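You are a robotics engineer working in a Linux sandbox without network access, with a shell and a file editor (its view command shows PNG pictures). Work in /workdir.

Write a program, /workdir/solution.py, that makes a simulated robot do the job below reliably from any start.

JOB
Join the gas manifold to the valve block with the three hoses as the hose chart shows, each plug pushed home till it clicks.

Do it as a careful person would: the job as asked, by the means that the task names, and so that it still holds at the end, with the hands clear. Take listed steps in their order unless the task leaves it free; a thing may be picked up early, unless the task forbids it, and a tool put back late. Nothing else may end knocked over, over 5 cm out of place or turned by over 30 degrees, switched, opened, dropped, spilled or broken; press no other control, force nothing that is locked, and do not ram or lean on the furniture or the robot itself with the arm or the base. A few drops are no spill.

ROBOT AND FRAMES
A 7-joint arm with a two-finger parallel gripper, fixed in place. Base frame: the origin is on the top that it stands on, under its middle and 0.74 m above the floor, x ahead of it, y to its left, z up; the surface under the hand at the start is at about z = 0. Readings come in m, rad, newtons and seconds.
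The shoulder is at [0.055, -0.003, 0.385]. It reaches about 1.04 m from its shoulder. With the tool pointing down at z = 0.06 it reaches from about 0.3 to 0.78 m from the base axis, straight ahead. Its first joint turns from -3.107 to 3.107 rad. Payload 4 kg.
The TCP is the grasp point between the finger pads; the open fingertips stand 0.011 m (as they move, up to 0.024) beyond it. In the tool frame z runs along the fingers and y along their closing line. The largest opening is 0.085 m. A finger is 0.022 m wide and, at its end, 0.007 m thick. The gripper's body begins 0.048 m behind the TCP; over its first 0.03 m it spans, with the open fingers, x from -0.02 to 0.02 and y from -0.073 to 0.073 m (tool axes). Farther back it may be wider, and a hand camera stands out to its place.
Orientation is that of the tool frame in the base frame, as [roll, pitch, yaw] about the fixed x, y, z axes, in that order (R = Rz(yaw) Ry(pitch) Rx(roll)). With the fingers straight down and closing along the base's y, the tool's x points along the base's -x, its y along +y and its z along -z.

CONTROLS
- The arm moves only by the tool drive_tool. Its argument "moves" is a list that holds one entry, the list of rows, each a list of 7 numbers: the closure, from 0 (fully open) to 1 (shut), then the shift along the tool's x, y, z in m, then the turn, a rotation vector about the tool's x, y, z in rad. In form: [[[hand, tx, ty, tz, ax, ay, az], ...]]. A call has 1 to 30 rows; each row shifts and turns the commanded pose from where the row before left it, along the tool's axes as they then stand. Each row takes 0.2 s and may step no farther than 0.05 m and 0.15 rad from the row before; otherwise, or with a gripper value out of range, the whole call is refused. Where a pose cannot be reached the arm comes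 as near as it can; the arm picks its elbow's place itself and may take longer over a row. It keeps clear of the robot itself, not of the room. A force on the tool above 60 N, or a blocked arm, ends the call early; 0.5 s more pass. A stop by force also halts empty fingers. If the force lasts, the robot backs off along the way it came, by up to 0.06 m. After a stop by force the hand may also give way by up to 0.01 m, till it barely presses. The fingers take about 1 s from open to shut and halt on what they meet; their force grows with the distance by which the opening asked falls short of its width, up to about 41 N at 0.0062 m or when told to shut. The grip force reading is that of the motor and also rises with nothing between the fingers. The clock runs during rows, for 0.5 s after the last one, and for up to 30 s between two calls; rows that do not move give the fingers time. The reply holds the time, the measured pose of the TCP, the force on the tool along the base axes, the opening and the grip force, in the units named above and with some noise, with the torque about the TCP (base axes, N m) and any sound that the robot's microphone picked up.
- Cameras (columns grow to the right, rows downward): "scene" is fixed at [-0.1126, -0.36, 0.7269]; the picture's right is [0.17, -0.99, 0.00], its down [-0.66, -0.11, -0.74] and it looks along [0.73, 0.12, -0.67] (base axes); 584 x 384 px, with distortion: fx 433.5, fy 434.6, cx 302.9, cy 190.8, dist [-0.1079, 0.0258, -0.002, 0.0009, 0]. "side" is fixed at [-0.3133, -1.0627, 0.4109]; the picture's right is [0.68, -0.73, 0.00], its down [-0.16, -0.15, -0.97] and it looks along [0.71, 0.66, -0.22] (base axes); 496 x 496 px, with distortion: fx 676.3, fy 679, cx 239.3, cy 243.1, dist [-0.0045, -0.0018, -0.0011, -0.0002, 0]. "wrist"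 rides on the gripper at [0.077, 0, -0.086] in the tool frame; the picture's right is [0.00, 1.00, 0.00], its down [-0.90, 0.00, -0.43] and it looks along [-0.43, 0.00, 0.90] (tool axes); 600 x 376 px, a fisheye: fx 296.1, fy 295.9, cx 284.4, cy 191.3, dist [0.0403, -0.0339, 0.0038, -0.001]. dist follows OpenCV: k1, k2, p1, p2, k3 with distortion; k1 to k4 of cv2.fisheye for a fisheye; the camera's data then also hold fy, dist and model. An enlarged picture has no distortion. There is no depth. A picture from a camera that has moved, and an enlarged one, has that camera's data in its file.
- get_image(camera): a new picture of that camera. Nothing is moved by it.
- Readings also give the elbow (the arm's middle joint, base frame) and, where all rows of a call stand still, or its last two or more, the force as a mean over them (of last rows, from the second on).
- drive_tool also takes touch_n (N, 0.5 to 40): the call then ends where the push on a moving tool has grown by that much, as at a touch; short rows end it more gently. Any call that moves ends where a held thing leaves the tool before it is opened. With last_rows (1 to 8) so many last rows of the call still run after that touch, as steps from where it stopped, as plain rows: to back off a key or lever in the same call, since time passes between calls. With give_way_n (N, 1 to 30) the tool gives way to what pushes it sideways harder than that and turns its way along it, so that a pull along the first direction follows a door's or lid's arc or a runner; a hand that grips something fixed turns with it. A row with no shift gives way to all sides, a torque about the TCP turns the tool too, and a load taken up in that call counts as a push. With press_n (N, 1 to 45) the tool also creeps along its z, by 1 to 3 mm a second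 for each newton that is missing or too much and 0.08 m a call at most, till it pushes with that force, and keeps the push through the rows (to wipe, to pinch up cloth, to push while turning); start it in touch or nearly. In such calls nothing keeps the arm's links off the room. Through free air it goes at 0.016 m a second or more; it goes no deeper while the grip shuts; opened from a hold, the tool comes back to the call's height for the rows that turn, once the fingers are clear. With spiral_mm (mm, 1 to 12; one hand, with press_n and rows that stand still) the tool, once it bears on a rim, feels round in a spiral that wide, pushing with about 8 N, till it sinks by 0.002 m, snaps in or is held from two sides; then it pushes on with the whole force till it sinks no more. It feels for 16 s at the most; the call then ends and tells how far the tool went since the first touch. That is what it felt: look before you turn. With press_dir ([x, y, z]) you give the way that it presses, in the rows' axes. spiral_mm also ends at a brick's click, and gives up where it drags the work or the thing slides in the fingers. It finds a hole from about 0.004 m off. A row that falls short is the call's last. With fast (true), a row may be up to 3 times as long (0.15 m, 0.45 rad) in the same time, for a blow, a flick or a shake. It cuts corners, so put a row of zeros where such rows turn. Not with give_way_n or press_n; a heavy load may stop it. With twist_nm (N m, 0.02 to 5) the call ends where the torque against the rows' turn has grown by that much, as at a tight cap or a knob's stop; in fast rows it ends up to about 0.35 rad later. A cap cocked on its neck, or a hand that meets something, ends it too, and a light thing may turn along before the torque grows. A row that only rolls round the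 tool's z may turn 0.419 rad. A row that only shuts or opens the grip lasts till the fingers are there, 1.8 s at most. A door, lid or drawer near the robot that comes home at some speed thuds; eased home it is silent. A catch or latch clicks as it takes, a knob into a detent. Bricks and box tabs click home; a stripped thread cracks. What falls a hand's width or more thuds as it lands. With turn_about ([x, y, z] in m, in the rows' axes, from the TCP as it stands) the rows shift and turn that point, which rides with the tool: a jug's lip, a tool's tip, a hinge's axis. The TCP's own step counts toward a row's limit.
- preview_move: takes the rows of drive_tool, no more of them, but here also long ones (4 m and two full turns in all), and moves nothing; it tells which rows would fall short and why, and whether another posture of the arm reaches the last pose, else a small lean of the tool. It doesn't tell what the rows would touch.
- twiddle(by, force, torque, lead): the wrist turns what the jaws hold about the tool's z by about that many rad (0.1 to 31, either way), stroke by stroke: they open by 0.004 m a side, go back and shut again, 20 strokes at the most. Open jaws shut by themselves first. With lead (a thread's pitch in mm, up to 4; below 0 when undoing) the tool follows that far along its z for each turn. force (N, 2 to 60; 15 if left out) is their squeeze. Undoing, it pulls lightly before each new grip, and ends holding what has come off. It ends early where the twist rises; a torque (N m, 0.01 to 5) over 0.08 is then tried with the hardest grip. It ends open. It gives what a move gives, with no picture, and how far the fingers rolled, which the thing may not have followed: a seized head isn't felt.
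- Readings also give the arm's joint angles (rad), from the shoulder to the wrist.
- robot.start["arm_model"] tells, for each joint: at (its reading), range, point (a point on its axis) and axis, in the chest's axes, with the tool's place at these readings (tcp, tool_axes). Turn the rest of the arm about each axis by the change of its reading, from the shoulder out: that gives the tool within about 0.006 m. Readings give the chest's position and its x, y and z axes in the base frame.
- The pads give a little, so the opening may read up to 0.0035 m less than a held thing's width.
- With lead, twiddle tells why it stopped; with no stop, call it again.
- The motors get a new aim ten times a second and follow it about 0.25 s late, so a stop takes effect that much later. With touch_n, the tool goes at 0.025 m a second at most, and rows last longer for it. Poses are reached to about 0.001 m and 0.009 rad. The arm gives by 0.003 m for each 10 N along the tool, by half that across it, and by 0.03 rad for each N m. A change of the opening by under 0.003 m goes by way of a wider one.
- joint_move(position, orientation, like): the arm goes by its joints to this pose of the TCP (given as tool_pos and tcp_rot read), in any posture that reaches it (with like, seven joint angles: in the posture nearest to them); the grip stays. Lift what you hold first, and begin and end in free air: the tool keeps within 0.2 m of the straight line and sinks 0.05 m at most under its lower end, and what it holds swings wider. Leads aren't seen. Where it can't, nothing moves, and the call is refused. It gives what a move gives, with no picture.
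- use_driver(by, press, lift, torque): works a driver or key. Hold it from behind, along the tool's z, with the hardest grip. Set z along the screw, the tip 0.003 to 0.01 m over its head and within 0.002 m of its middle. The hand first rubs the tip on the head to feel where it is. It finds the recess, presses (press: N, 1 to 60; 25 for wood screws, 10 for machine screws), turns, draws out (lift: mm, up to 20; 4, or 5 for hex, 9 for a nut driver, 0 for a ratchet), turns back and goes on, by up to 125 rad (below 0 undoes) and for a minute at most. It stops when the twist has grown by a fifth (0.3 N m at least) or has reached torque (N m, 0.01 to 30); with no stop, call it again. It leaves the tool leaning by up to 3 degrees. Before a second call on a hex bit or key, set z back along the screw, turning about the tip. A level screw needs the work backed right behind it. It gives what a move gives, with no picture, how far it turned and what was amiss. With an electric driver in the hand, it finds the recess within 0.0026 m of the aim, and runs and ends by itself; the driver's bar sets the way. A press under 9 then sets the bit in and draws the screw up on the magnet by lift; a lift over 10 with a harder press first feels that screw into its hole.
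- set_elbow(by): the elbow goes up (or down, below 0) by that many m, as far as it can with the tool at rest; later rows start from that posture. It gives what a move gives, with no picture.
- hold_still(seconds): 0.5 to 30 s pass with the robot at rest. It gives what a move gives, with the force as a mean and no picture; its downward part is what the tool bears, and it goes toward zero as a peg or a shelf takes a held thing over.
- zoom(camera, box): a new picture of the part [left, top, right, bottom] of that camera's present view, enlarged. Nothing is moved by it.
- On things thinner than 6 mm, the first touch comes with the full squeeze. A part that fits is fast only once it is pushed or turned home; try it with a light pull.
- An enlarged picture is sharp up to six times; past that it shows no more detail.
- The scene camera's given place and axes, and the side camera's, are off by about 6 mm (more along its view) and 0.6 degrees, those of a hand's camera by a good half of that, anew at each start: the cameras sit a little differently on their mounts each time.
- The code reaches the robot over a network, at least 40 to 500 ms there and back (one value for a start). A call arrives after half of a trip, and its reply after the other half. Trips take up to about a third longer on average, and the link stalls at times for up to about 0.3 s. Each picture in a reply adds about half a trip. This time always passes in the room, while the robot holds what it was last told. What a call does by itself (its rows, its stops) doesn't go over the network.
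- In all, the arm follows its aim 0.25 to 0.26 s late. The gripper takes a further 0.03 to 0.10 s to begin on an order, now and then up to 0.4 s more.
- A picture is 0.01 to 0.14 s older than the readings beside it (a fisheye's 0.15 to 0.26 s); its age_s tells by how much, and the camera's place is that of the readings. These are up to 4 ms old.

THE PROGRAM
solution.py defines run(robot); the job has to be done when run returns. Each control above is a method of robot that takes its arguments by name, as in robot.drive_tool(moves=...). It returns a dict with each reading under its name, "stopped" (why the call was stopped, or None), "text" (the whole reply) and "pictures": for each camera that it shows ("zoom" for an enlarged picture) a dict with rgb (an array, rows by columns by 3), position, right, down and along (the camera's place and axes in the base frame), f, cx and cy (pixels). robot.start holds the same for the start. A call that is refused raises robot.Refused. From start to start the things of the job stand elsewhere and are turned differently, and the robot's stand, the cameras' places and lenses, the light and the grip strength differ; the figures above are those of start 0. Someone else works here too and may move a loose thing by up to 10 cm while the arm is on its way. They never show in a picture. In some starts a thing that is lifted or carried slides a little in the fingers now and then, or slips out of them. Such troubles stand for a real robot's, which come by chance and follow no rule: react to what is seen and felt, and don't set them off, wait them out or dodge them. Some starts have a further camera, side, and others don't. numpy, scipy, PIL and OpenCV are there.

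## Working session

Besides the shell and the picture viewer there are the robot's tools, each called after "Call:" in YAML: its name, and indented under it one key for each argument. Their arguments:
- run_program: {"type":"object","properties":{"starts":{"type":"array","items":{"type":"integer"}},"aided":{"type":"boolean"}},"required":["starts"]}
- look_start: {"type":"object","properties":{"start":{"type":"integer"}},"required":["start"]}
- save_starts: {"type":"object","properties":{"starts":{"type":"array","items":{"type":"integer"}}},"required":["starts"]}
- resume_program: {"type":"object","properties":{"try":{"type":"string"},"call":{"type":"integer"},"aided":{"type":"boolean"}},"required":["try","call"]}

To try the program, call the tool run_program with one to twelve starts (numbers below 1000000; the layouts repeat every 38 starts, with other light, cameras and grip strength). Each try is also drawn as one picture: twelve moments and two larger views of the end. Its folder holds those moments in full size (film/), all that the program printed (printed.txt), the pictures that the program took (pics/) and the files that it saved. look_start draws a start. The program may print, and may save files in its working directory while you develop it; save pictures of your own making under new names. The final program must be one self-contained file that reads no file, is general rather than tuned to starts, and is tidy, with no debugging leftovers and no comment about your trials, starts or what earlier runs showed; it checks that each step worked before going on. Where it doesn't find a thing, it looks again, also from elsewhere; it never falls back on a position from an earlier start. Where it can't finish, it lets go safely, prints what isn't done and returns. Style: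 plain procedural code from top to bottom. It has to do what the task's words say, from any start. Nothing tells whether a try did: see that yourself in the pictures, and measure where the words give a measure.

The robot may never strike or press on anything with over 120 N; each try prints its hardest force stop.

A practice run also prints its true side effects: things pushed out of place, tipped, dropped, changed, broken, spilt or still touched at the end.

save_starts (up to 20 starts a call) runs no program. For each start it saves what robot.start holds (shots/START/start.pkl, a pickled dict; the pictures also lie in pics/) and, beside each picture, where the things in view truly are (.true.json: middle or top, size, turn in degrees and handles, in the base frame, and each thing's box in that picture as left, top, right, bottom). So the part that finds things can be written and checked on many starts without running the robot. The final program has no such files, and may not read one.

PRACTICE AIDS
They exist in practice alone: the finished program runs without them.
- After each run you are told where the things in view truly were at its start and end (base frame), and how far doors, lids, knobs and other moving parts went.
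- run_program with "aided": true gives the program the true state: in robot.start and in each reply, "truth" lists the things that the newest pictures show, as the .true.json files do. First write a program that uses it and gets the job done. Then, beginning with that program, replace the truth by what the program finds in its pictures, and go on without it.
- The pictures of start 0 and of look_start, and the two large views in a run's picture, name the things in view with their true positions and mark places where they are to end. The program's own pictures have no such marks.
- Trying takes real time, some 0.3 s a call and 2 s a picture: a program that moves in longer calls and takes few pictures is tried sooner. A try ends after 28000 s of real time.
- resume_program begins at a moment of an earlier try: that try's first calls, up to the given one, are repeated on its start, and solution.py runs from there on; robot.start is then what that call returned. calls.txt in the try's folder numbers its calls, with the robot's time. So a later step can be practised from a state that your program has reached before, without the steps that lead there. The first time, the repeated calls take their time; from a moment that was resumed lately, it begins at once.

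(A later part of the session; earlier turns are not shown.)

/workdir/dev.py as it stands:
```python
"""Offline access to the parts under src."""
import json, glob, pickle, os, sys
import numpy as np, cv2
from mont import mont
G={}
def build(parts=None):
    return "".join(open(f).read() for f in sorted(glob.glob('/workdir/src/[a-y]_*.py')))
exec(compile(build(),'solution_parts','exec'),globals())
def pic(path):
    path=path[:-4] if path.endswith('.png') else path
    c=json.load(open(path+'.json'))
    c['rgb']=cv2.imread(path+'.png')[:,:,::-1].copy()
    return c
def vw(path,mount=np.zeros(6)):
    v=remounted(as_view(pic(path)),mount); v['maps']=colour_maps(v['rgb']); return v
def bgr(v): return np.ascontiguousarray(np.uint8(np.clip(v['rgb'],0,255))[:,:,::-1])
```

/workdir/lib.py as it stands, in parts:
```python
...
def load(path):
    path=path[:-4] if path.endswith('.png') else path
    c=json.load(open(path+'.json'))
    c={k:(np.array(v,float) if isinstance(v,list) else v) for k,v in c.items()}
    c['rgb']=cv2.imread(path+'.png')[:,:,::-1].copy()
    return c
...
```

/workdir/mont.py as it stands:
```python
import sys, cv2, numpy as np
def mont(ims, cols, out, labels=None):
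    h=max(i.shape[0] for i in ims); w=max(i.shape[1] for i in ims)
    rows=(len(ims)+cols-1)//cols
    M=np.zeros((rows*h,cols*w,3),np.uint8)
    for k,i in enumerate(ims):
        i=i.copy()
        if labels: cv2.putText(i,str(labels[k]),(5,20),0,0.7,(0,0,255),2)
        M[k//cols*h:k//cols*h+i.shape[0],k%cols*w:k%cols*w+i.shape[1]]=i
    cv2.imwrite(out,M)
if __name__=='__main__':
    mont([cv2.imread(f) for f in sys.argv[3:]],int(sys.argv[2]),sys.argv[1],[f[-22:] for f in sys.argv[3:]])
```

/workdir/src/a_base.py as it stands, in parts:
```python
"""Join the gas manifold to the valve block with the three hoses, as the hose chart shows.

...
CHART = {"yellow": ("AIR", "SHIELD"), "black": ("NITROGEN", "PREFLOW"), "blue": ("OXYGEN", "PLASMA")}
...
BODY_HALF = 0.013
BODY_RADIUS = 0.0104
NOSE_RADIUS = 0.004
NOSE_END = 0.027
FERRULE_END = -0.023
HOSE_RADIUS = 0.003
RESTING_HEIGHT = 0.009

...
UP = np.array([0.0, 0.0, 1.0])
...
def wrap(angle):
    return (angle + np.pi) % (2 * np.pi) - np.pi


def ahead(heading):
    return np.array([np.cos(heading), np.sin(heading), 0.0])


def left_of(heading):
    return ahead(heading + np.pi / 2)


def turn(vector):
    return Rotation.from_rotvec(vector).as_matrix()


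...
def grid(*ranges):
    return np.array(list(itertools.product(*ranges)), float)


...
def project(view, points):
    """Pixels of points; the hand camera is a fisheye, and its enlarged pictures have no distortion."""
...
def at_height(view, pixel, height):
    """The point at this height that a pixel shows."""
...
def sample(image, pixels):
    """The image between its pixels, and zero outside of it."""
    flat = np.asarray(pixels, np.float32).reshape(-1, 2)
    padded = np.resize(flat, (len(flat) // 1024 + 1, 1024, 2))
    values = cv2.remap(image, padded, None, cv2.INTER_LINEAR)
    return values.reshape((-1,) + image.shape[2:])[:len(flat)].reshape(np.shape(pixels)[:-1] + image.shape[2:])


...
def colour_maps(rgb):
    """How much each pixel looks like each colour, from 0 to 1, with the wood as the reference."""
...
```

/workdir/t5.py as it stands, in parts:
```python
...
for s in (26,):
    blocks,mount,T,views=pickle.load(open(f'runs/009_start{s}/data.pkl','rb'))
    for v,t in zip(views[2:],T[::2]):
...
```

View /workdir/v/a.png

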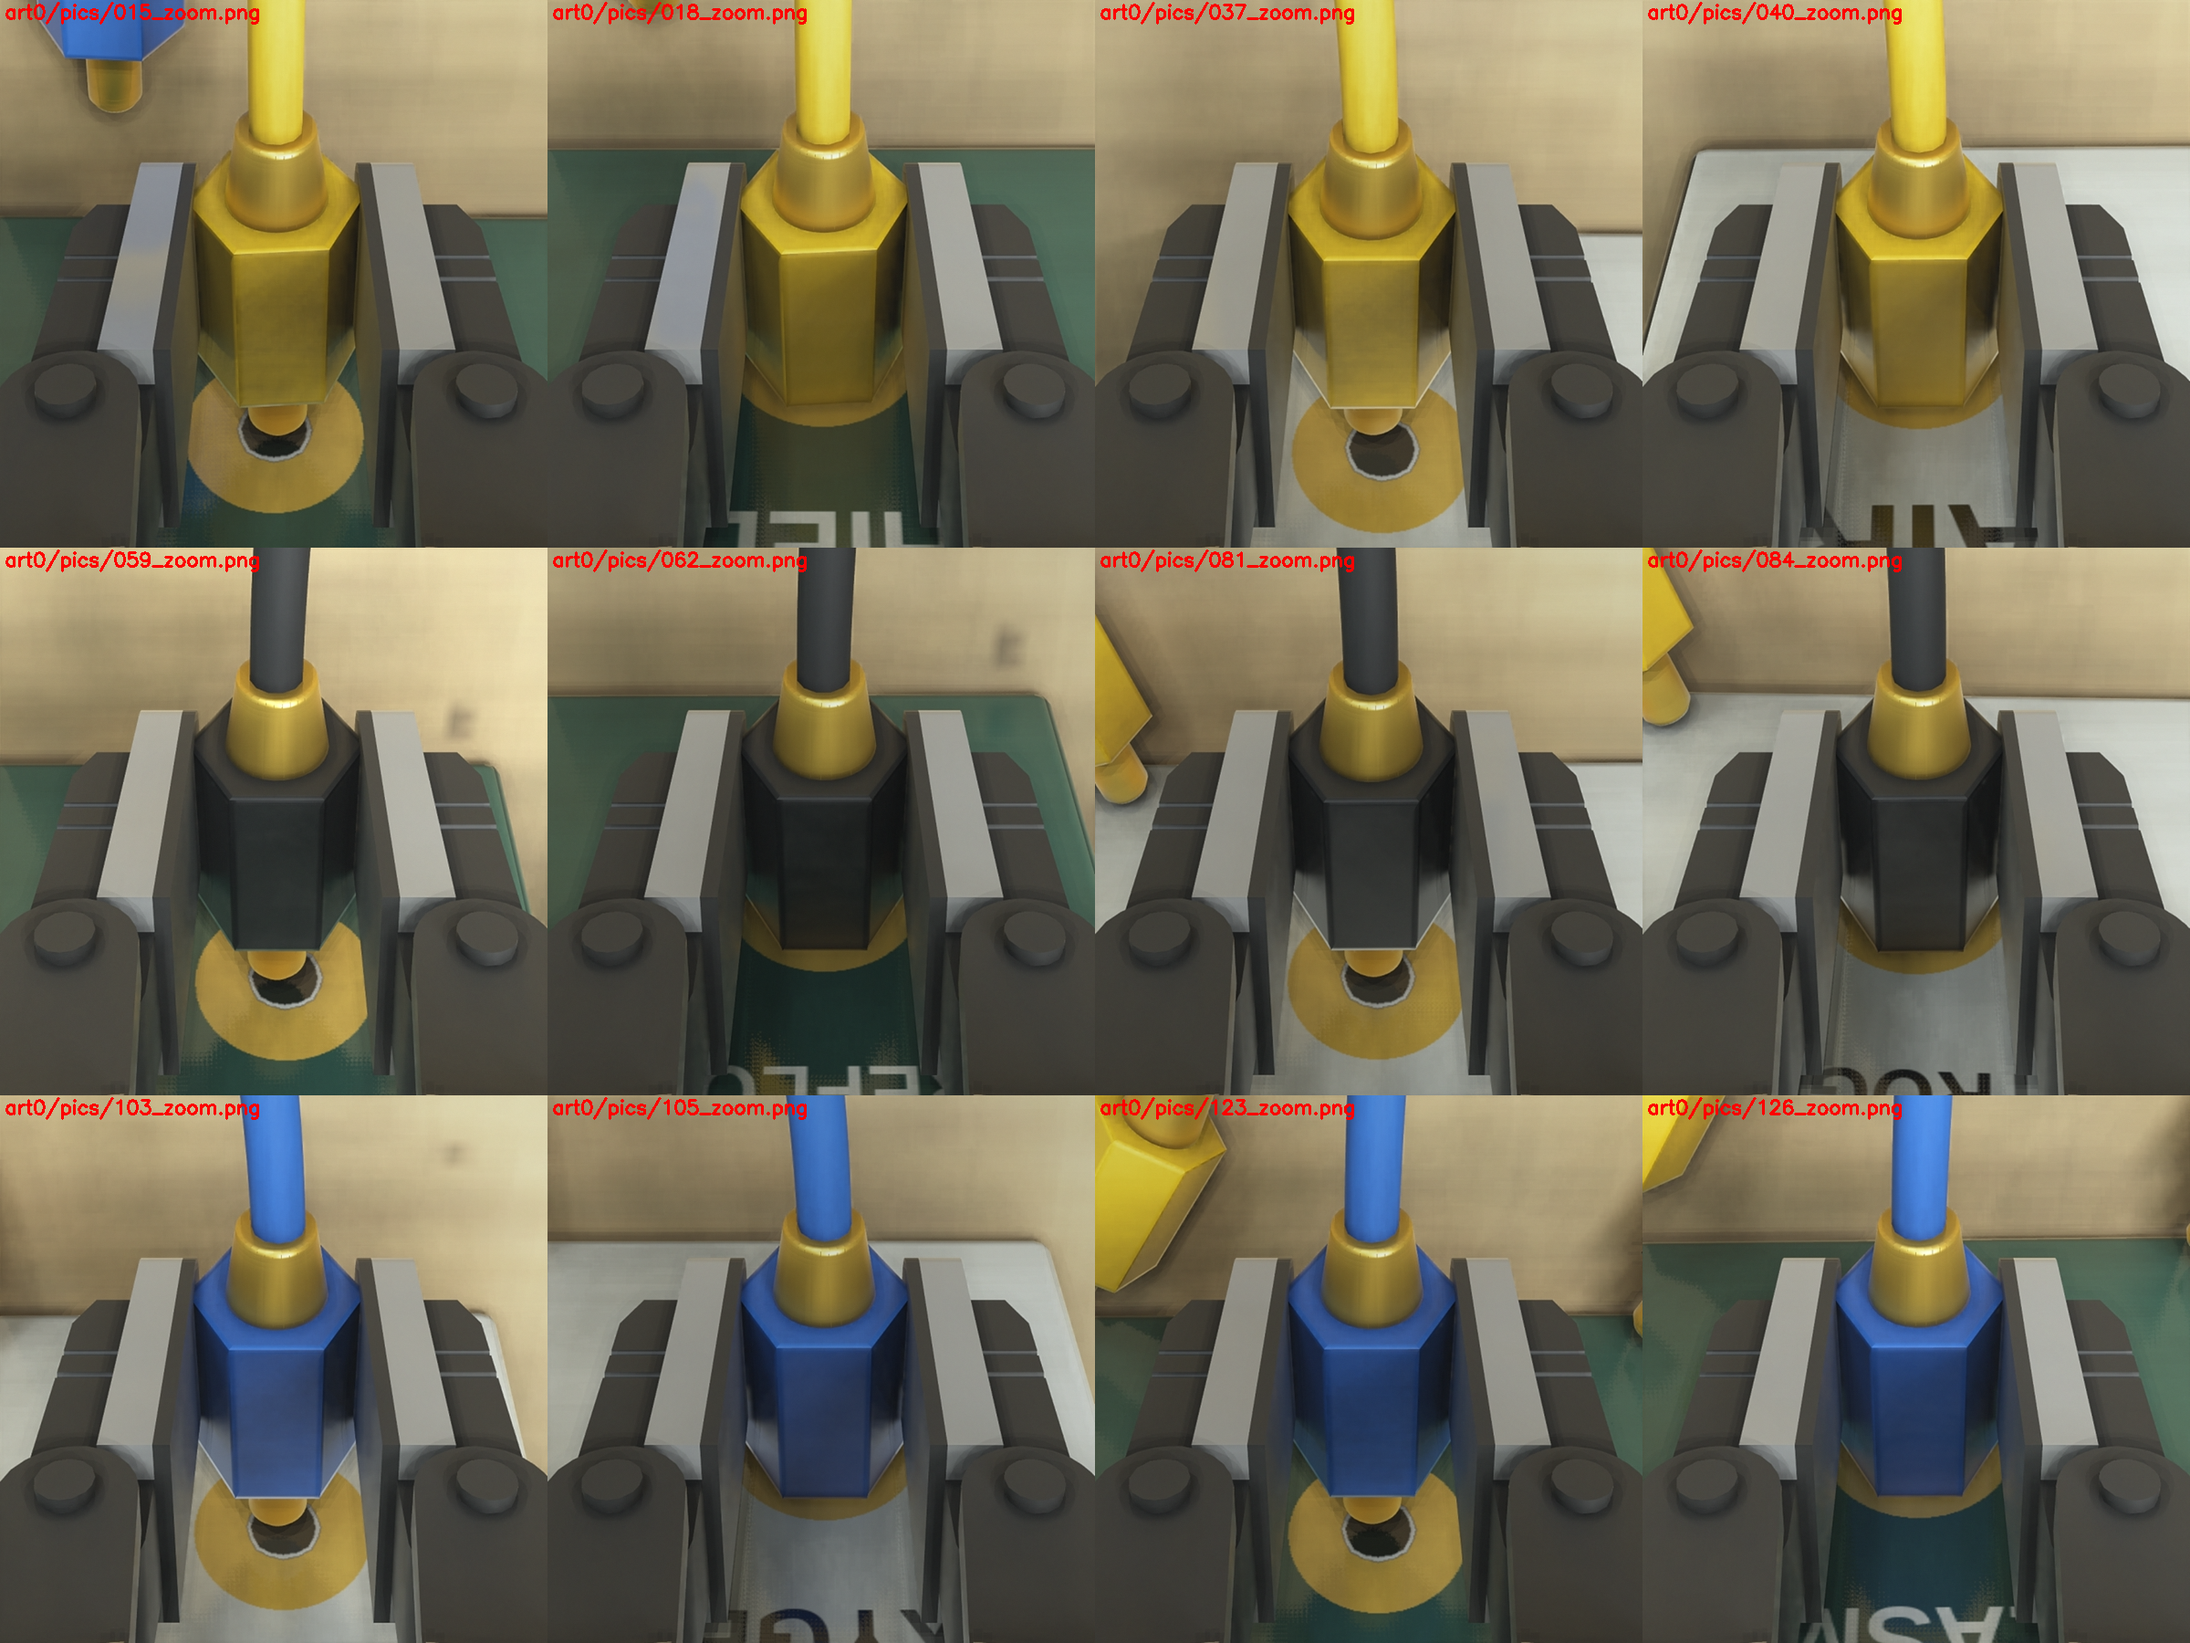

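```bash
cd /workdir && cat > src/c_plugs.py <<'EOF'
# ---------------------------------------------------------------- finding the plugs

def likeness(view, colour, guesses, height=RESTING_HEIGHT):
    """How much the view looks like a level plug at each guess [x, y, heading], from 0 to 1."""
    x, y, cos, sin = guesses[:, :1], guesses[:, 1:2], np.cos(guesses[:, 2:]), np.sin(guesses[:, 2:])

    def seen(name, along_mm, across_mm):
        along, across = grid(along_mm, across_mm).T / 1000
        points = np.broadcast_arrays(x + cos * along - sin * across, y + sin * along + cos * across, height)
        return sample(view["maps"][name], project(view, np.stack(points, axis=-1))).mean(axis=1)

    body = seen(colour, (-10, -5, 0, 5, 10), (-7.5, 0, 7.5))
    beside = (seen(colour, (-9, 0, 9), (-15, 15)) + seen(colour, (-23, 23), (-10, 10))) / 2
    nose = np.minimum(1, 2 * seen("brass", (19, 22, 25), (-1.5, 1.5)))
    ferrule = np.minimum(1, 1.5 * seen("brass", (-16, -20), (-3, 0, 3)))
    hose = seen(colour, (-28, -33, -38), (0,))
    beyond = seen(colour, (33, 38), (-2, 2))
    return body * (1 - beside) * (0.2 + 0.4 * nose + 0.4 * ferrule) * (0.6 + 0.4 * hose) * (1 - 0.4 * beyond)


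def plugs_in(view, colour, around, radius):
    """The plugs of a colour that lie within a radius of a place, the clearest first."""
    steps = np.arange(-radius, radius, 0.003)
    cells = np.c_[around[:2] + grid(steps, steps), np.full(len(steps) ** 2, RESTING_HEIGHT)]
    tinted, brass = (sample(view["maps"][name], project(view, cells)).reshape(len(steps), -1) for name in (colour, "brass"))
    hopeful = (cv2.blur(tinted, (5, 5)) > 0.6) & (cv2.dilate(brass, np.ones((15, 15))) > 0.4)
    guesses = np.array([[x, y, heading] for x, y, _ in cells[hopeful.ravel()] for heading in np.arange(0, 6.28, 0.175)])
    plugs = []
    scores = likeness(view, colour, guesses) if len(guesses) else np.zeros(1)
    while scores.max() > 0.2:
        near = guesses[scores.argmax()] + grid(*[np.linspace(-0.003, 0.003, 7)] * 2, np.linspace(-0.2, 0.2, 11))
        fine = likeness(view, colour, near)
        x, y, heading = np.average(near, axis=0, weights=(fine / fine.max()) ** 40)
        plugs.append({"colour": colour, "centre": np.array([x, y, RESTING_HEIGHT]), "axes": turn(heading * UP),
                      "likeness": fine.max()})
        scores[np.linalg.norm(guesses[:, :2] - [x, y], axis=1) < 0.017] = 0
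    return [plug for plug in plugs if plug["likeness"] > 0.3]


def inside_plug(points):
    """Whether points, in the plug's own axes, are within it or its hose."""
    along, across, up = np.moveaxis(points, -1, 0)
    corner = np.maximum(abs(up) / 0.866, abs(across) + abs(up) * 0.577)
    radius = np.interp(along, [FERRULE_END - 1e-4, FERRULE_END, -BODY_HALF, BODY_HALF, NOSE_END, NOSE_END + 1e-4],
                       [HOSE_RADIUS, *FERRULE_RADII[::-1], NOSE_RADIUS, NOSE_RADIUS, 0])
    return ((abs(along) < BODY_HALF) & (corner < BODY_RADIUS - 0.0002)) | (np.hypot(across, up) < radius - 0.0003)


def visible_edges(eye):
    """Short pieces of the plug's edges and outline that show from the eye, all in the plug's axes."""
    def circle(along, radius, count):
        angles = np.linspace(0, 2 * np.pi, count + 1)
        return np.c_[np.full(count + 1, along), radius * np.cos(angles), radius * np.sin(angles)]

    back, front = circle(-BODY_HALF, BODY_RADIUS, 6), circle(BODY_HALF, BODY_RADIUS, 6)
    side = np.array([0, -eye[2], eye[1]]) / np.hypot(eye[1], eye[2])
    lines = list(zip(back[1:], front[1:]))
    for rim in (back, front, circle(-BODY_HALF, FERRULE_RADII[0], 18), circle(FERRULE_END, FERRULE_RADII[1], 12)):
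        lines += zip(rim, rim[1:])
    tip = circle(NOSE_END - 0.0006, NOSE_RADIUS - 0.0003, 18)
    lines += [(first, second) for first, second in zip(tip, tip[1:]) if (first + second)[1:] @ eye[1:] > 0] * 2
    for way in (side, -side):
        lines += [([-BODY_HALF, 0, 0] + FERRULE_RADII[0] * way, [FERRULE_END, 0, 0] + FERRULE_RADII[1] * way),
                  ([BODY_HALF, 0, 0] + NOSE_RADIUS * way, [NOSE_END - 0.001, 0, 0] + NOSE_RADIUS * way)]
    pieces = []
    for first, second in lines:
        marks = np.linspace(first, second, 2 + int(np.linalg.norm(second - first) / 0.0016))
        pieces += zip(marks, marks[1:])
    pieces = np.array(pieces)
    middles = pieces.mean(axis=1, keepdims=True)
    hidden = inside_plug(middles + np.linspace(0.001, 0.04, 60)[:, None] * eye / np.linalg.norm(eye)).any(axis=1)
    return pieces[~hidden]


def edge_maps(view, pixel_size):
    """The edges of a picture by direction, faint ones counting nearly as much as strong ones."""
    shades = cv2.GaussianBlur(np.log(view["rgb"] + 20), (0, 0), max(0.8, 0.00025 / pixel_size))
    down, right = np.gradient(shades, pixel_size, axis=(0, 1))
    tensor = np.stack([np.sum(first * second, axis=2) for first, second in ((right, right), (right, down), (down, down))], -1)
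    strength = np.sqrt(tensor[..., :1] + tensor[..., 2:]) + 1e-6
    return np.float32(tensor / (strength * (strength + 150)))


def fitted(view, plug, spread):
    """The plug moved till its edges lie on the picture's; spread is its likely shift and turn in its own axes."""
    pixel_size = ((plug["centre"] - view["eye"]) @ view["axes"][:, 2]) / view["focal"][0]
    edges, chance = edge_maps(view, pixel_size), np.random.default_rng(0)
    change, scatter = np.zeros(6), np.diag(np.square(spread))
    for blur in (0.0012, 0.0009, 0.0006, 0.0004, 0.0003, 0.0002, 0.0001, 0.0001):
        centre, axes = plug["centre"] + plug["axes"] @ change[:3], plug["axes"] @ turn(change[3:])
        pieces = visible_edges((view["eye"] - centre) @ axes)
        run_x, run_y = np.diff(project(view, centre + pieces @ axes.T), axis=1)[:, 0].T
        across = np.c_[run_y ** 2 - run_x ** 2, -4 * run_x * run_y, run_x ** 2 - run_y ** 2] / np.hypot(run_x, run_y)[:, None]
        tries = chance.multivariate_normal(change, scatter, 1200)
        points = tries[:, None, :3] + pieces.mean(axis=1) @ turn(tries[:, 3:]).transpose(0, 2, 1)
        found = sample(cv2.GaussianBlur(edges, (0, 0), blur / pixel_size), project(view, plug["centre"] + points @ plug["axes"].T))
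        scores = np.maximum(0, np.sum(found * across, axis=2)).sum(axis=1) / np.hypot(run_x, run_y).sum()
        best = tries[np.argsort(0.004 * np.sum((tries / spread) ** 2, axis=1) - scores / scores.max())[:60]]
        change, scatter = best.mean(axis=0), 1.5 * np.cov(best.T)
    return dict(plug, centre=plug["centre"] + plug["axes"] @ change[:3], axes=plug["axes"] @ turn(change[3:]), fit=scores.max())


EOF
python3 - <<'EOF'
s=open('/workdir/src/a_base.py').read()
s=s.replace("FERRULE_END = -0.023\n","FERRULE_END = -0.023\nFERRULE_RADII = (0.006, 0.0045)\n")
open('/workdir/src/a_base.py','w').write(s)
EOF
cat >> dev.py <<'EOF'
def addmaps(v):
    v=dict(v,rgb=np.float32(v['rgb'])); v['maps']=colour_maps(v['rgb']); return v
def hd(p): return np.arctan2(p['axes'][1,0],p['axes'][0,0])
def overlay(v,p,size=400,half_m=0.036):
    p0=project(v,p['centre']); half=half_m*v['focal'][0]/((p['centre']-v['eye'])@v['axes'][:,2]); K=size/(2*half)
    M=np.array([[K,0,size/2-K*p0[0]],[0,K,size/2-K*p0[1]]])
    im=cv2.warpAffine(bgr(v),M,(size,size),flags=cv2.INTER_CUBIC); im=np.uint8(255*(im/255)**0.7)
    pieces=visible_edges((v['eye']-p['centre'])@p['axes'])
    q=project(v,p['centre']+pieces@p['axes'].T)@M[:,:2].T+M[:,2]
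    cv2.polylines(im,list(np.int32(q*16)),False,(0,0,255),1,cv2.LINE_AA,4)
    return im
EOF
cat > t6.py <<'EOF'
from dev import *
import time
ims=[]
for s in (4,13,24,33,7,18,26,31):
    blocks,mount,T,views=pickle.load(open(f'runs/009_start{s}/data.pkl','rb'))
    views=[addmaps(v) for v in views]
    t0=time.time(); out=[]
    for v in views[:2]:
        for col in CHART:
            for p in plugs_in(v,col,at_height(v,(300,300),0),0.3):
                t=min([t for t in T if t['name'].startswith(col)],key=lambda t:np.linalg.norm(t['centre']-p['centre']))
                h=np.radians(t['yaw']+90); h=blocks['manifold'][3]+wrap(2*(h-blocks['manifold'][3]))/2
                e=(p['centre']-t['centre']+0.002*ahead(h))@turn(h*UP)*1000
                out.append('%s%d %.2f (%.1f %.1f %.0f)'%(col[:3],T.index(t),p['likeness'],e[0],e[1],np.degrees(wrap(hd(p)-h))))
    print(s,round(time.time()-t0,1),' '.join(out)); out=[]; t0=time.time()
    for v,t in zip(views[2:],T[::2]):
        col=t['name'].split()[0]; P=plugs_in(v,col,np.array(t['centre']),0.03)
        if not P: print('none',t); continue
        p=fitted(v,P[0],[0.002,0.0015,0.0005,0.05,0.03,0.05])
        h=np.radians(t['yaw']+90); h=blocks['manifold'][3]+wrap(2*(h-blocks['manifold'][3]))/2
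        e=(p['centre']-t['centre']+0.002*ahead(h))@turn(h*UP)*1000
        out.append('%s %.2f %.2f (%.1f %.1f %.1f %.0f)'%(col[:3],p['likeness'],p['fit'],e[0],e[1],e[2],np.degrees(wrap(hd(p)-h))))
        ims.append(overlay(v,p,300))
    print('    ',round(time.time()-t0,1),' '.join(out))
mont(ims,6,'v/a.png')
EOF
python3 t6.py
```

```text
4 0.2 yel5 1.00 (0.4 0.3 0) yel4 1.00 (0.4 -0.2 -2) yel5 0.51 (-14.4 3.5 6) yel4 0.54 (-13.4 -2.4 -177) yel4 0.34 (15.9 -1.4 -1) yel5 0.36 (15.7 -0.4 3) bla2 0.97 (1.2 -0.5 -0) bla3 0.98 (0.7 -0.0 0) blu0 0.99 (0.2 0.7 1) blu1 0.32 (1.7 1.2 -1) yel5 0.78 (-9.8 0.9 3) yel5 0.50 (4.6 0.4 0) bla3 0.39 (117.2 -35.0 -175) bla3 0.33 (200.0 -281.3 -60) bla3 0.30 (203.4 -211.3 114) bla3 0.31 (170.2 -160.2 86) blu1 0.90 (1.4 0.5 0) blu0 0.89 (1.3 0.8 1)
     0.6 blu 1.00 0.69 (0.9 1.1 -0.1 0) bla 1.00 0.65 (0.2 0.6 -0.2 0) yel 1.00 0.65 (1.4 0.2 -1.1 -2)
13 0.2 yel5 1.00 (-1.4 0.5 -0) yel4 1.00 (-0.7 0.2 -1) yel5 0.49 (-15.9 2.4 175) yel4 0.47 (-17.4 -0.5 -176) yel5 0.39 (14.2 -0.3 -1) yel4 0.38 (14.8 -0.6 -0) bla2 1.00 (2.5 -0.5 -1) bla3 0.99 (2.4 -0.5 -0) yel5 1.00 (0.7 0.0 -0) yel4 0.95 (-4.1 0.1 0) yel5 0.50 (-14.7 -2.5 -176) yel4 0.37 (-24.5 1.3 -168) yel4 0.46 (9.9 1.3 5) yel5 0.37 (15.2 0.6 -2) bla3 0.44 (44.3 -132.1 145) blu0 1.00 (1.9 -0.2 0) blu1 1.00 (1.5 -0.2 1)
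     0.6 blu 1.00 0.67 (1.1 0.6 -0.2 0) bla 1.00 0.68 (1.5 -0.1 -0.2 -0) yel 1.00 0.68 (1.5 0.9 -0.1 0)
24 0.2 yel4 1.00 (-3.0 -1.0 -0) yel5 1.00 (0.5 -1.7 -0) yel5 0.52 (-16.7 2.2 177) yel5 0.60 (-43.0 2.7 177) yel4 0.53 (-18.9 -4.2 -177) yel4 0.38 (11.4 -2.5 1) yel5 0.34 (14.4 -1.0 -6) bla2 0.96 (-0.5 -0.4 1) bla3 0.56 (-0.5 -0.9 2) bla3 0.32 (-67.7 -127.7 151) blu0 1.00 (-2.9 -0.8 -0) yel4 1.00 (-1.8 -1.9 -1) yel5 1.00 (-1.5 -1.6 1) yel4 0.45 (-18.5 -2.5 -177) yel5 0.48 (-16.9 1.1 176) yel4 0.35 (13.9 -2.5 3) yel5 0.37 (13.9 -1.6 3) bla2 0.94 (1.4 -1.4 0) bla3 0.34 (4.1 -1.0 172) blu0 0.93 (-0.7 -0.9 -3) blu1 0.91 (-1.1 -0.0 -0)
     0.6 blu 1.00 0.68 (-0.6 -0.8 -1.1 -3) bla 1.00 0.68 (-1.2 -0.8 -0.2 0) yel 1.00 0.66 (-0.8 -1.0 -0.2 -0)
33 0.2 yel5 1.00 (0.1 1.6 -0) yel4 1.00 (0.0 1.4 -0) yel4 0.50 (-14.7 -1.3 -175) yel5 0.56 (-14.8 4.3 6) yel4 0.34 (15.8 2.0 -2) yel5 0.34 (15.8 1.7 -1) bla2 0.95 (-0.3 0.1 -0) bla3 0.95 (-0.2 1.2 -1) bla3 0.31 (-153.7 -175.0 -37) bla3 0.31 (235.3 -188.5 -159) blu0 1.00 (-1.1 2.1 -1) yel4 1.00 (-2.8 0.4 -1) yel5 1.00 (-2.0 1.0 0) yel4 0.35 (13.6 0.6 2) yel5 0.36 (13.6 1.0 3) bla3 0.31 (303.6 -301.7 110) bla3 0.31 (273.7 -254.4 -49) bla3 0.30 (291.2 -249.6 -82) blu1 0.88 (0.3 1.9 1) blu0 0.88 (0.5 1.8 1)
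     0.7 blu 0.99 0.68 (0.7 1.7 -0.1 -0) bla 1.00 0.64 (-0.2 1.3 -0.4 -0) yel 1.00 0.66 (0.1 1.3 -0.1 -0)
7 0.2 yel5 1.00 (-0.7 -0.5 0) yel4 1.00 (-1.6 -0.7 -0) yel5 0.56 (-13.9 2.1 177) yel5 0.43 (-39.7 2.4 176) yel5 0.38 (14.2 -2.8 2) yel4 0.34 (14.1 0.6 7) bla2 1.00 (0.8 -0.9 -0) bla3 0.98 (0.8 -0.9 -0) blu0 0.69 (0.5 0.0 1) yel5 1.00 (-0.0 -0.6 -1) yel4 1.00 (-2.9 -1.8 -1) yel5 0.44 (-14.8 -1.3 179) yel4 0.37 (12.6 -0.6 3) blu1 1.00 (1.0 -1.5 0) blu0 1.00 (0.5 -1.4 -0)
     0.7 blu 1.00 0.68 (0.2 -0.6 -0.3 -0) bla 1.00 0.69 (0.3 0.0 -0.4 -0) yel 1.00 0.68 (0.0 -0.5 -0.1 -0)
18 0.2 yel4 1.00 (0.7 0.9 0) yel5 0.60 (1.9 1.4 -6) yel4 0.50 (-15.4 4.3 5) yel4 0.35 (-46.1 -0.7 180) yel4 0.33 (-76.0 1.1 -1) bla3 0.98 (1.4 -0.8 0) bla3 0.31 (165.6 -325.4 -156) bla3 0.32 (193.6 -271.9 -172) bla3 0.31 (137.1 -260.5 176) yel4 1.00 (-1.5 0.3 1) yel5 0.99 (0.0 1.1 -0) yel5 0.38 (13.9 -0.1 3) yel4 0.37 (13.9 0.6 4) yel5 0.32 (-62.2 -0.9 -178) yel5 0.33 (-43.0 1.8 172) blu0 0.99 (-0.4 0.1 -1) blu1 0.96 (-0.6 0.4 -1)
     0.6 blu 0.99 0.68 (-0.5 -0.3 -1.1 -1) bla 1.00 0.67 (-0.2 -0.5 -0.4 -0) yel 1.00 0.64 (-0.2 0.6 -0.3 0)
26 0.2 yel4 1.00 (-1.8 -1.9 -0) yel5 1.00 (-3.0 -1.7 0) yel5 0.49 (-18.3 -0.5 177) yel4 0.53 (-15.5 -0.5 172) yel5 0.42 (11.8 -1.2 -0) yel4 0.36 (14.3 -1.5 0) bla3 0.97 (-0.0 0.1 -0) bla2 0.90 (-0.1 0.6 -0) bla3 0.33 (-120.3 -256.3 139) yel5 1.00 (-0.0 -2.1 0) yel4 1.00 (-4.0 -2.5 -1) yel5 0.53 (-13.0 -0.2 8) yel4 0.42 (-20.9 -4.8 -178) yel4 0.38 (10.8 1.5 6) yel5 0.35 (15.7 -0.9 0) bla3 0.44 (-18.8 -126.8 130) blu0 1.00 (-0.2 -1.1 0) blu1 1.00 (-1.3 -1.0 0)
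     0.6 blu 1.00 0.70 (-0.6 -1.0 -0.2 -0) bla 0.98 0.72 (-0.9 -0.1 -0.2 0) yel 1.00 0.68 (-0.3 -0.5 -0.2 0)
31 0.2 yel4 1.00 (0.6 0.5 0) yel5 1.00 (1.1 0.5 0) yel5 0.51 (-14.0 4.6 6) yel4 0.49 (-13.9 -2.8 -6) yel4 0.37 (14.9 1.5 0) yel5 0.38 (15.3 0.5 3) bla2 1.00 (1.3 -0.0 -0) bla3 0.99 (1.8 1.0 1) yel5 1.00 (-1.3 0.2 0) yel4 0.57 (4.7 -1.3 4) yel5 0.49 (-16.4 -1.8 -175) yel5 0.38 (13.8 2.1 -0) yel4 0.32 (-10.7 -1.8 -175) bla3 0.44 (116.1 -94.1 172) bla3 0.30 (1.1 -0.8 9) bla3 0.33 (115.4 -298.1 -164) blu1 1.00 (2.0 0.9 0) blu0 0.99 (2.2 0.5 -0)
     0.7 blu 1.00 0.67 (1.0 -0.7 -0.2 0) bla 1.00 0.69 (0.7 -0.3 -0.4 0) yel 1.00 0.67 (1.1 -0.0 -0.3 0)
```

View /workdir/v/a.png

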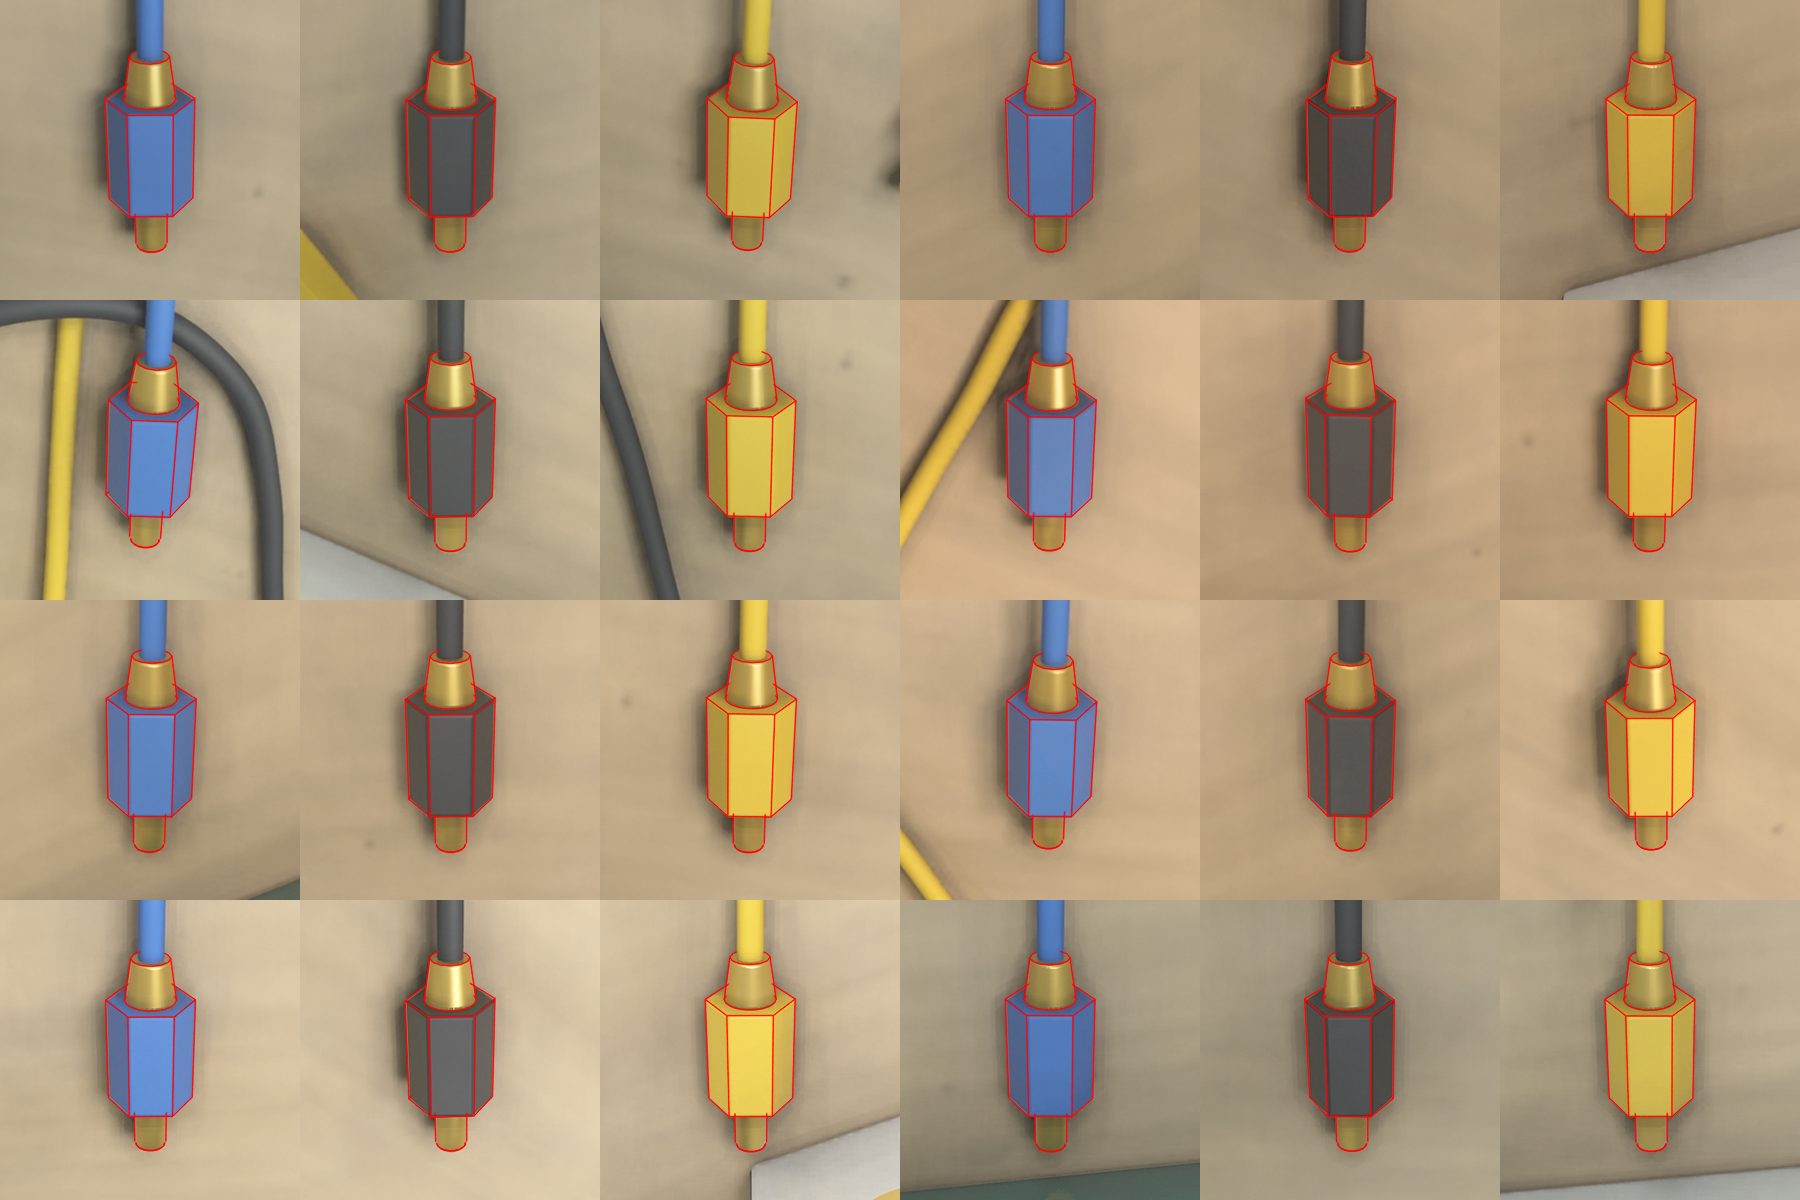

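```bash
cd /workdir && cat > t7.py <<'EOF'
from dev import *
m0=np.r_[0.00059,0.00446,-0.00302,np.radians([0.231,-0.173,0.080])]
X=np.array([0.335,0.39,0.445,0.57,0.625,0.68])+0.0002
ims=[]; rng=np.random.default_rng(1)
for n,k,col in (('015',5,'yellow'),('037',2,'yellow'),('059',3,'black'),('081',1,'black'),('103',0,'blue'),('123',4,'blue')):
    v=vw(f'runs/007_start0/pics/{n}_zoom',m0)
    c=np.array([X[k],-0.0808-0.032,0.045]); A=turn(np.pi/2*UP); out=[]
    for i in range(9):
        d=rng.uniform(-1,1,3)*[0.006,0.005,0.25]*(i>0)
        p={'colour':col,'centre':c+A@[d[0],0,d[1]],'axes':A@turn([0,d[2],0])}
        q=fitted(v,p,[0.004,0.0005,0.004,0.06,0.15,0.015])
        e=(q['centre']-c)@A*1000; r=np.degrees(Rotation.from_matrix(A.T@q['axes']).as_rotvec())
        out.append('[%.1f %.1f p%.0f f%.2f]'%(e[0],e[2],r[1],q['fit']))
        if i in (0,1): ims.append(overlay(v,q,400))
    print(col,' '.join(out))
mont(ims,4,'v/a.png')
EOF
python3 t7.py
```

```text
yellow [1.1 0.6 p-1 f0.66] [1.3 0.4 p-1 f0.65] [1.2 0.5 p-1 f0.65] [0.9 0.8 p-1 f0.66] [1.0 0.7 p-1 f0.66] [1.3 0.4 p-1 f0.65] [1.0 0.7 p-1 f0.66] [0.9 0.8 p-1 f0.66] [1.2 0.6 p-1 f0.66]
yellow [-0.8 -0.7 p1 f0.66] [-0.8 -0.8 p1 f0.67] [-0.8 -0.8 p1 f0.66] [-0.9 -0.7 p1 f0.66] [-0.9 -0.6 p1 f0.66] [-0.8 -0.8 p1 f0.67] [-0.8 -0.8 p1 f0.66] [-0.9 -0.7 p1 f0.66] [-0.8 -0.8 p1 f0.67]
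black [2.3 -1.3 p-2 f0.68] [2.4 -1.4 p-2 f0.68] [2.4 -1.4 p-2 f0.68] [2.4 -1.4 p-2 f0.68] [2.2 -1.2 p-2 f0.68] [2.5 -1.5 p-2 f0.68] [2.5 -1.5 p-2 f0.68] [2.1 -1.1 p-2 f0.68] [2.4 -1.4 p-2 f0.68]
black [2.3 -0.8 p-1 f0.69] [2.5 -1.0 p-1 f0.69] [2.3 -0.8 p-1 f0.69] [2.4 -0.9 p-1 f0.69] [2.3 -0.8 p-1 f0.69] [2.3 -0.8 p-1 f0.69] [2.4 -0.9 p-1 f0.69] [2.4 -0.9 p-1 f0.69] [2.3 -0.8 p-1 f0.69]
blue [-0.0 0.7 p-0 f0.71] [-0.1 0.8 p-0 f0.71] [0.1 0.6 p-0 f0.71] [0.0 0.6 p-0 f0.71] [-0.1 0.7 p-0 f0.71] [0.0 0.7 p-0 f0.71] [-0.0 0.7 p-0 f0.71] [-0.0 0.7 p-0 f0.71] [0.1 0.6 p-0 f0.71]
blue [0.2 -0.1 p0 f0.71] [0.2 -0.2 p0 f0.71] [0.2 -0.2 p0 f0.71] [0.0 -0.0 p0 f0.71] [0.2 -0.1 p0 f0.71] [0.3 -0.2 p0 f0.70] [0.3 -0.3 p0 f0.70] [0.1 -0.0 p0 f0.71] [0.2 -0.2 p0 f0.71]
```

View /workdir/v/a.png

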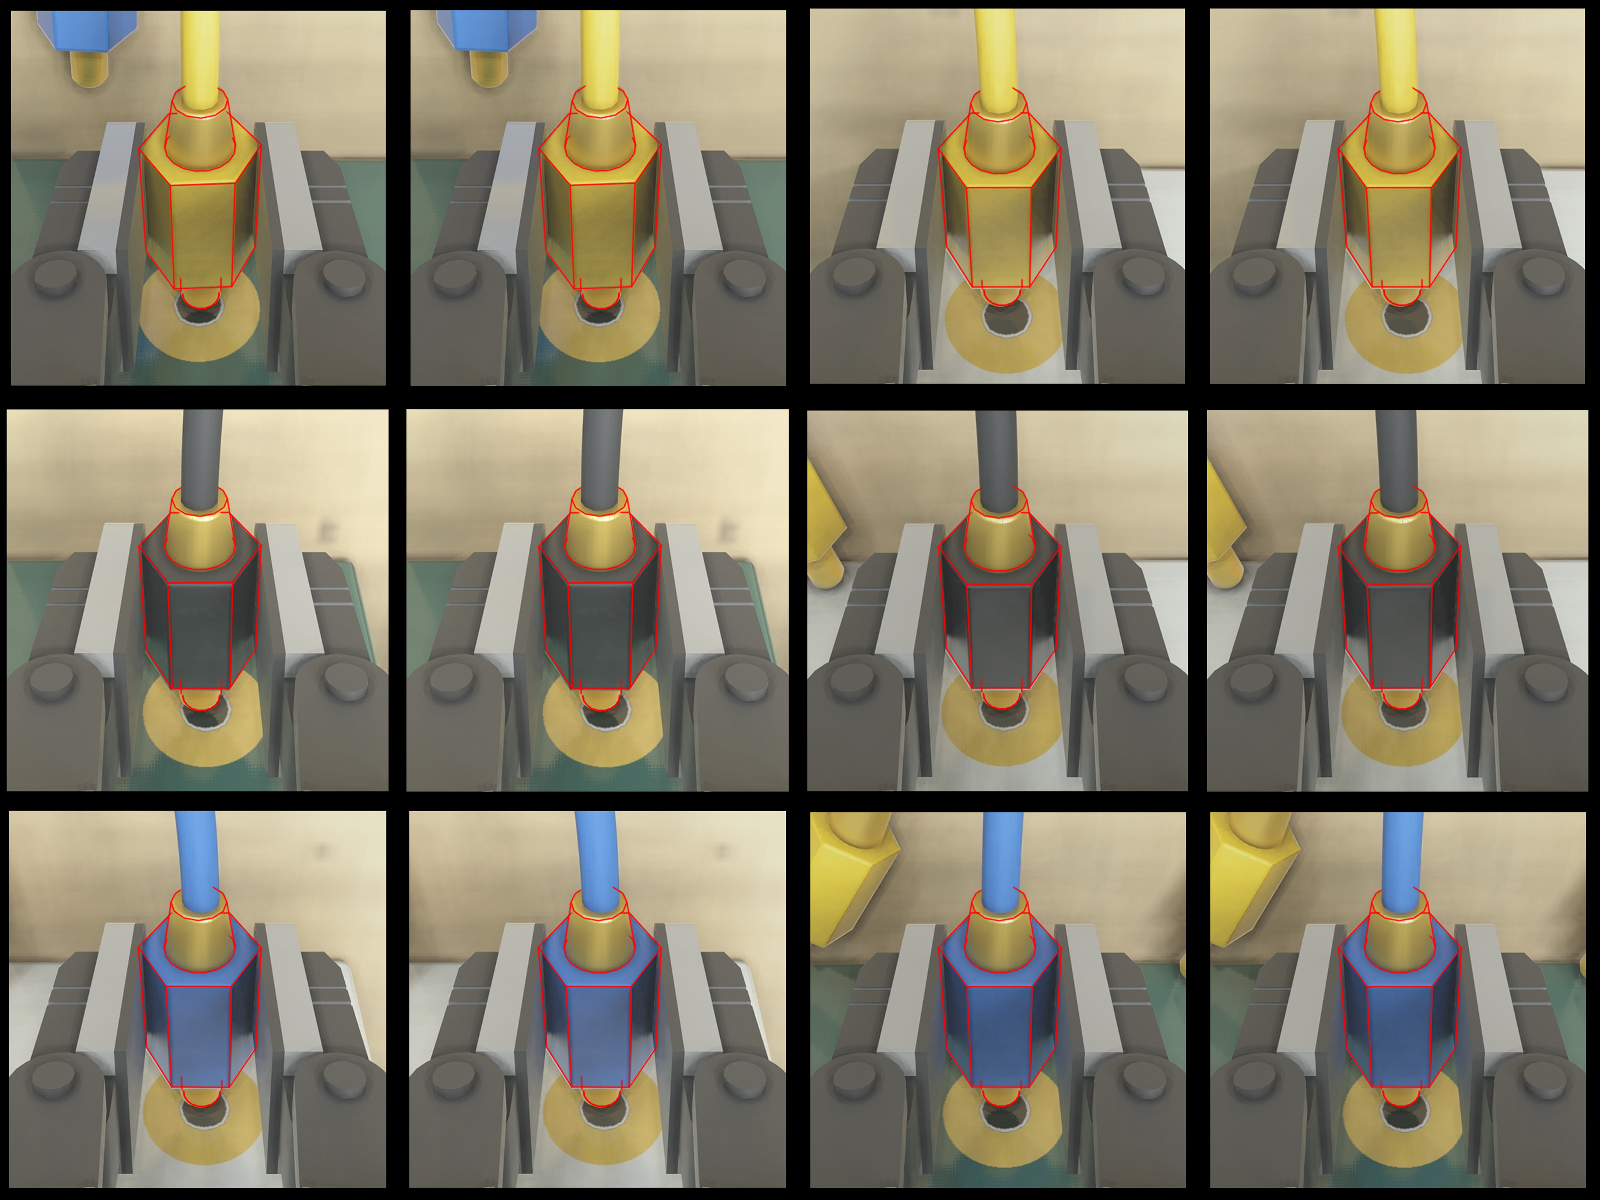

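```bash
cd /workdir && python3 - <<'EOF'
from dev import *
for f in sorted(glob.glob('shots/33/pics/*.true.json'))[:2]:
    for t in json.load(open(f)):
        if 'chart' in str(t): print(t)
ims=[]
for s in (33,26,31):
    blocks,mount,T,views=pickle.load(open(f'runs/009_start{s}/data.pkl','rb'))
    f=sorted(glob.glob(f'runs/009_start{s}/pics/*wrist.png'))[-1]
    v=vw(f,mount); im=cv2.resize(bgr(v),None,fx=2,fy=2,interpolation=cv2.INTER_CUBIC)
    def box(b,u0,u1,d0,d1,z0,z1,c):
        P=np.array([[ *(b[:2]-u*left_of(b[3])[:2]+d*ahead(b[3])[:2]),z] for u in (u0,u1) for d in (d0,d1) for z in (z0,z1)])
        for i in range(8):
            for j in (1,2,4):
                if not i&j:
                    q=project(v,np.linspace(P[i],P[i|j],20))*2+0.5
                    cv2.polylines(im,[np.int32(q)],False,c,1)
    box(blocks['manifold'],-.09,.09,0,.08,0,.09,(0,0,255)); box(blocks['valve block'],-.09,.145,0,.08,0,.09,(0,0,255))
    for r in (0.2,0.25):
        a=np.linspace(-3,3,200); q=project(v,np.c_[r*np.cos(a),r*np.sin(a),0*a])*2
        for p in q: cv2.circle(im,tuple(np.int32(p).tolist()),1,(0,255,0),-1)
    ims.append(im)
ims.append(cv2.resize(cv2.imread('shots/33/pics/000_scene.png'),None,fx=2,fy=2))
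mont(ims,2,'v/a.png')
EOF
```

```text
(no output)
```

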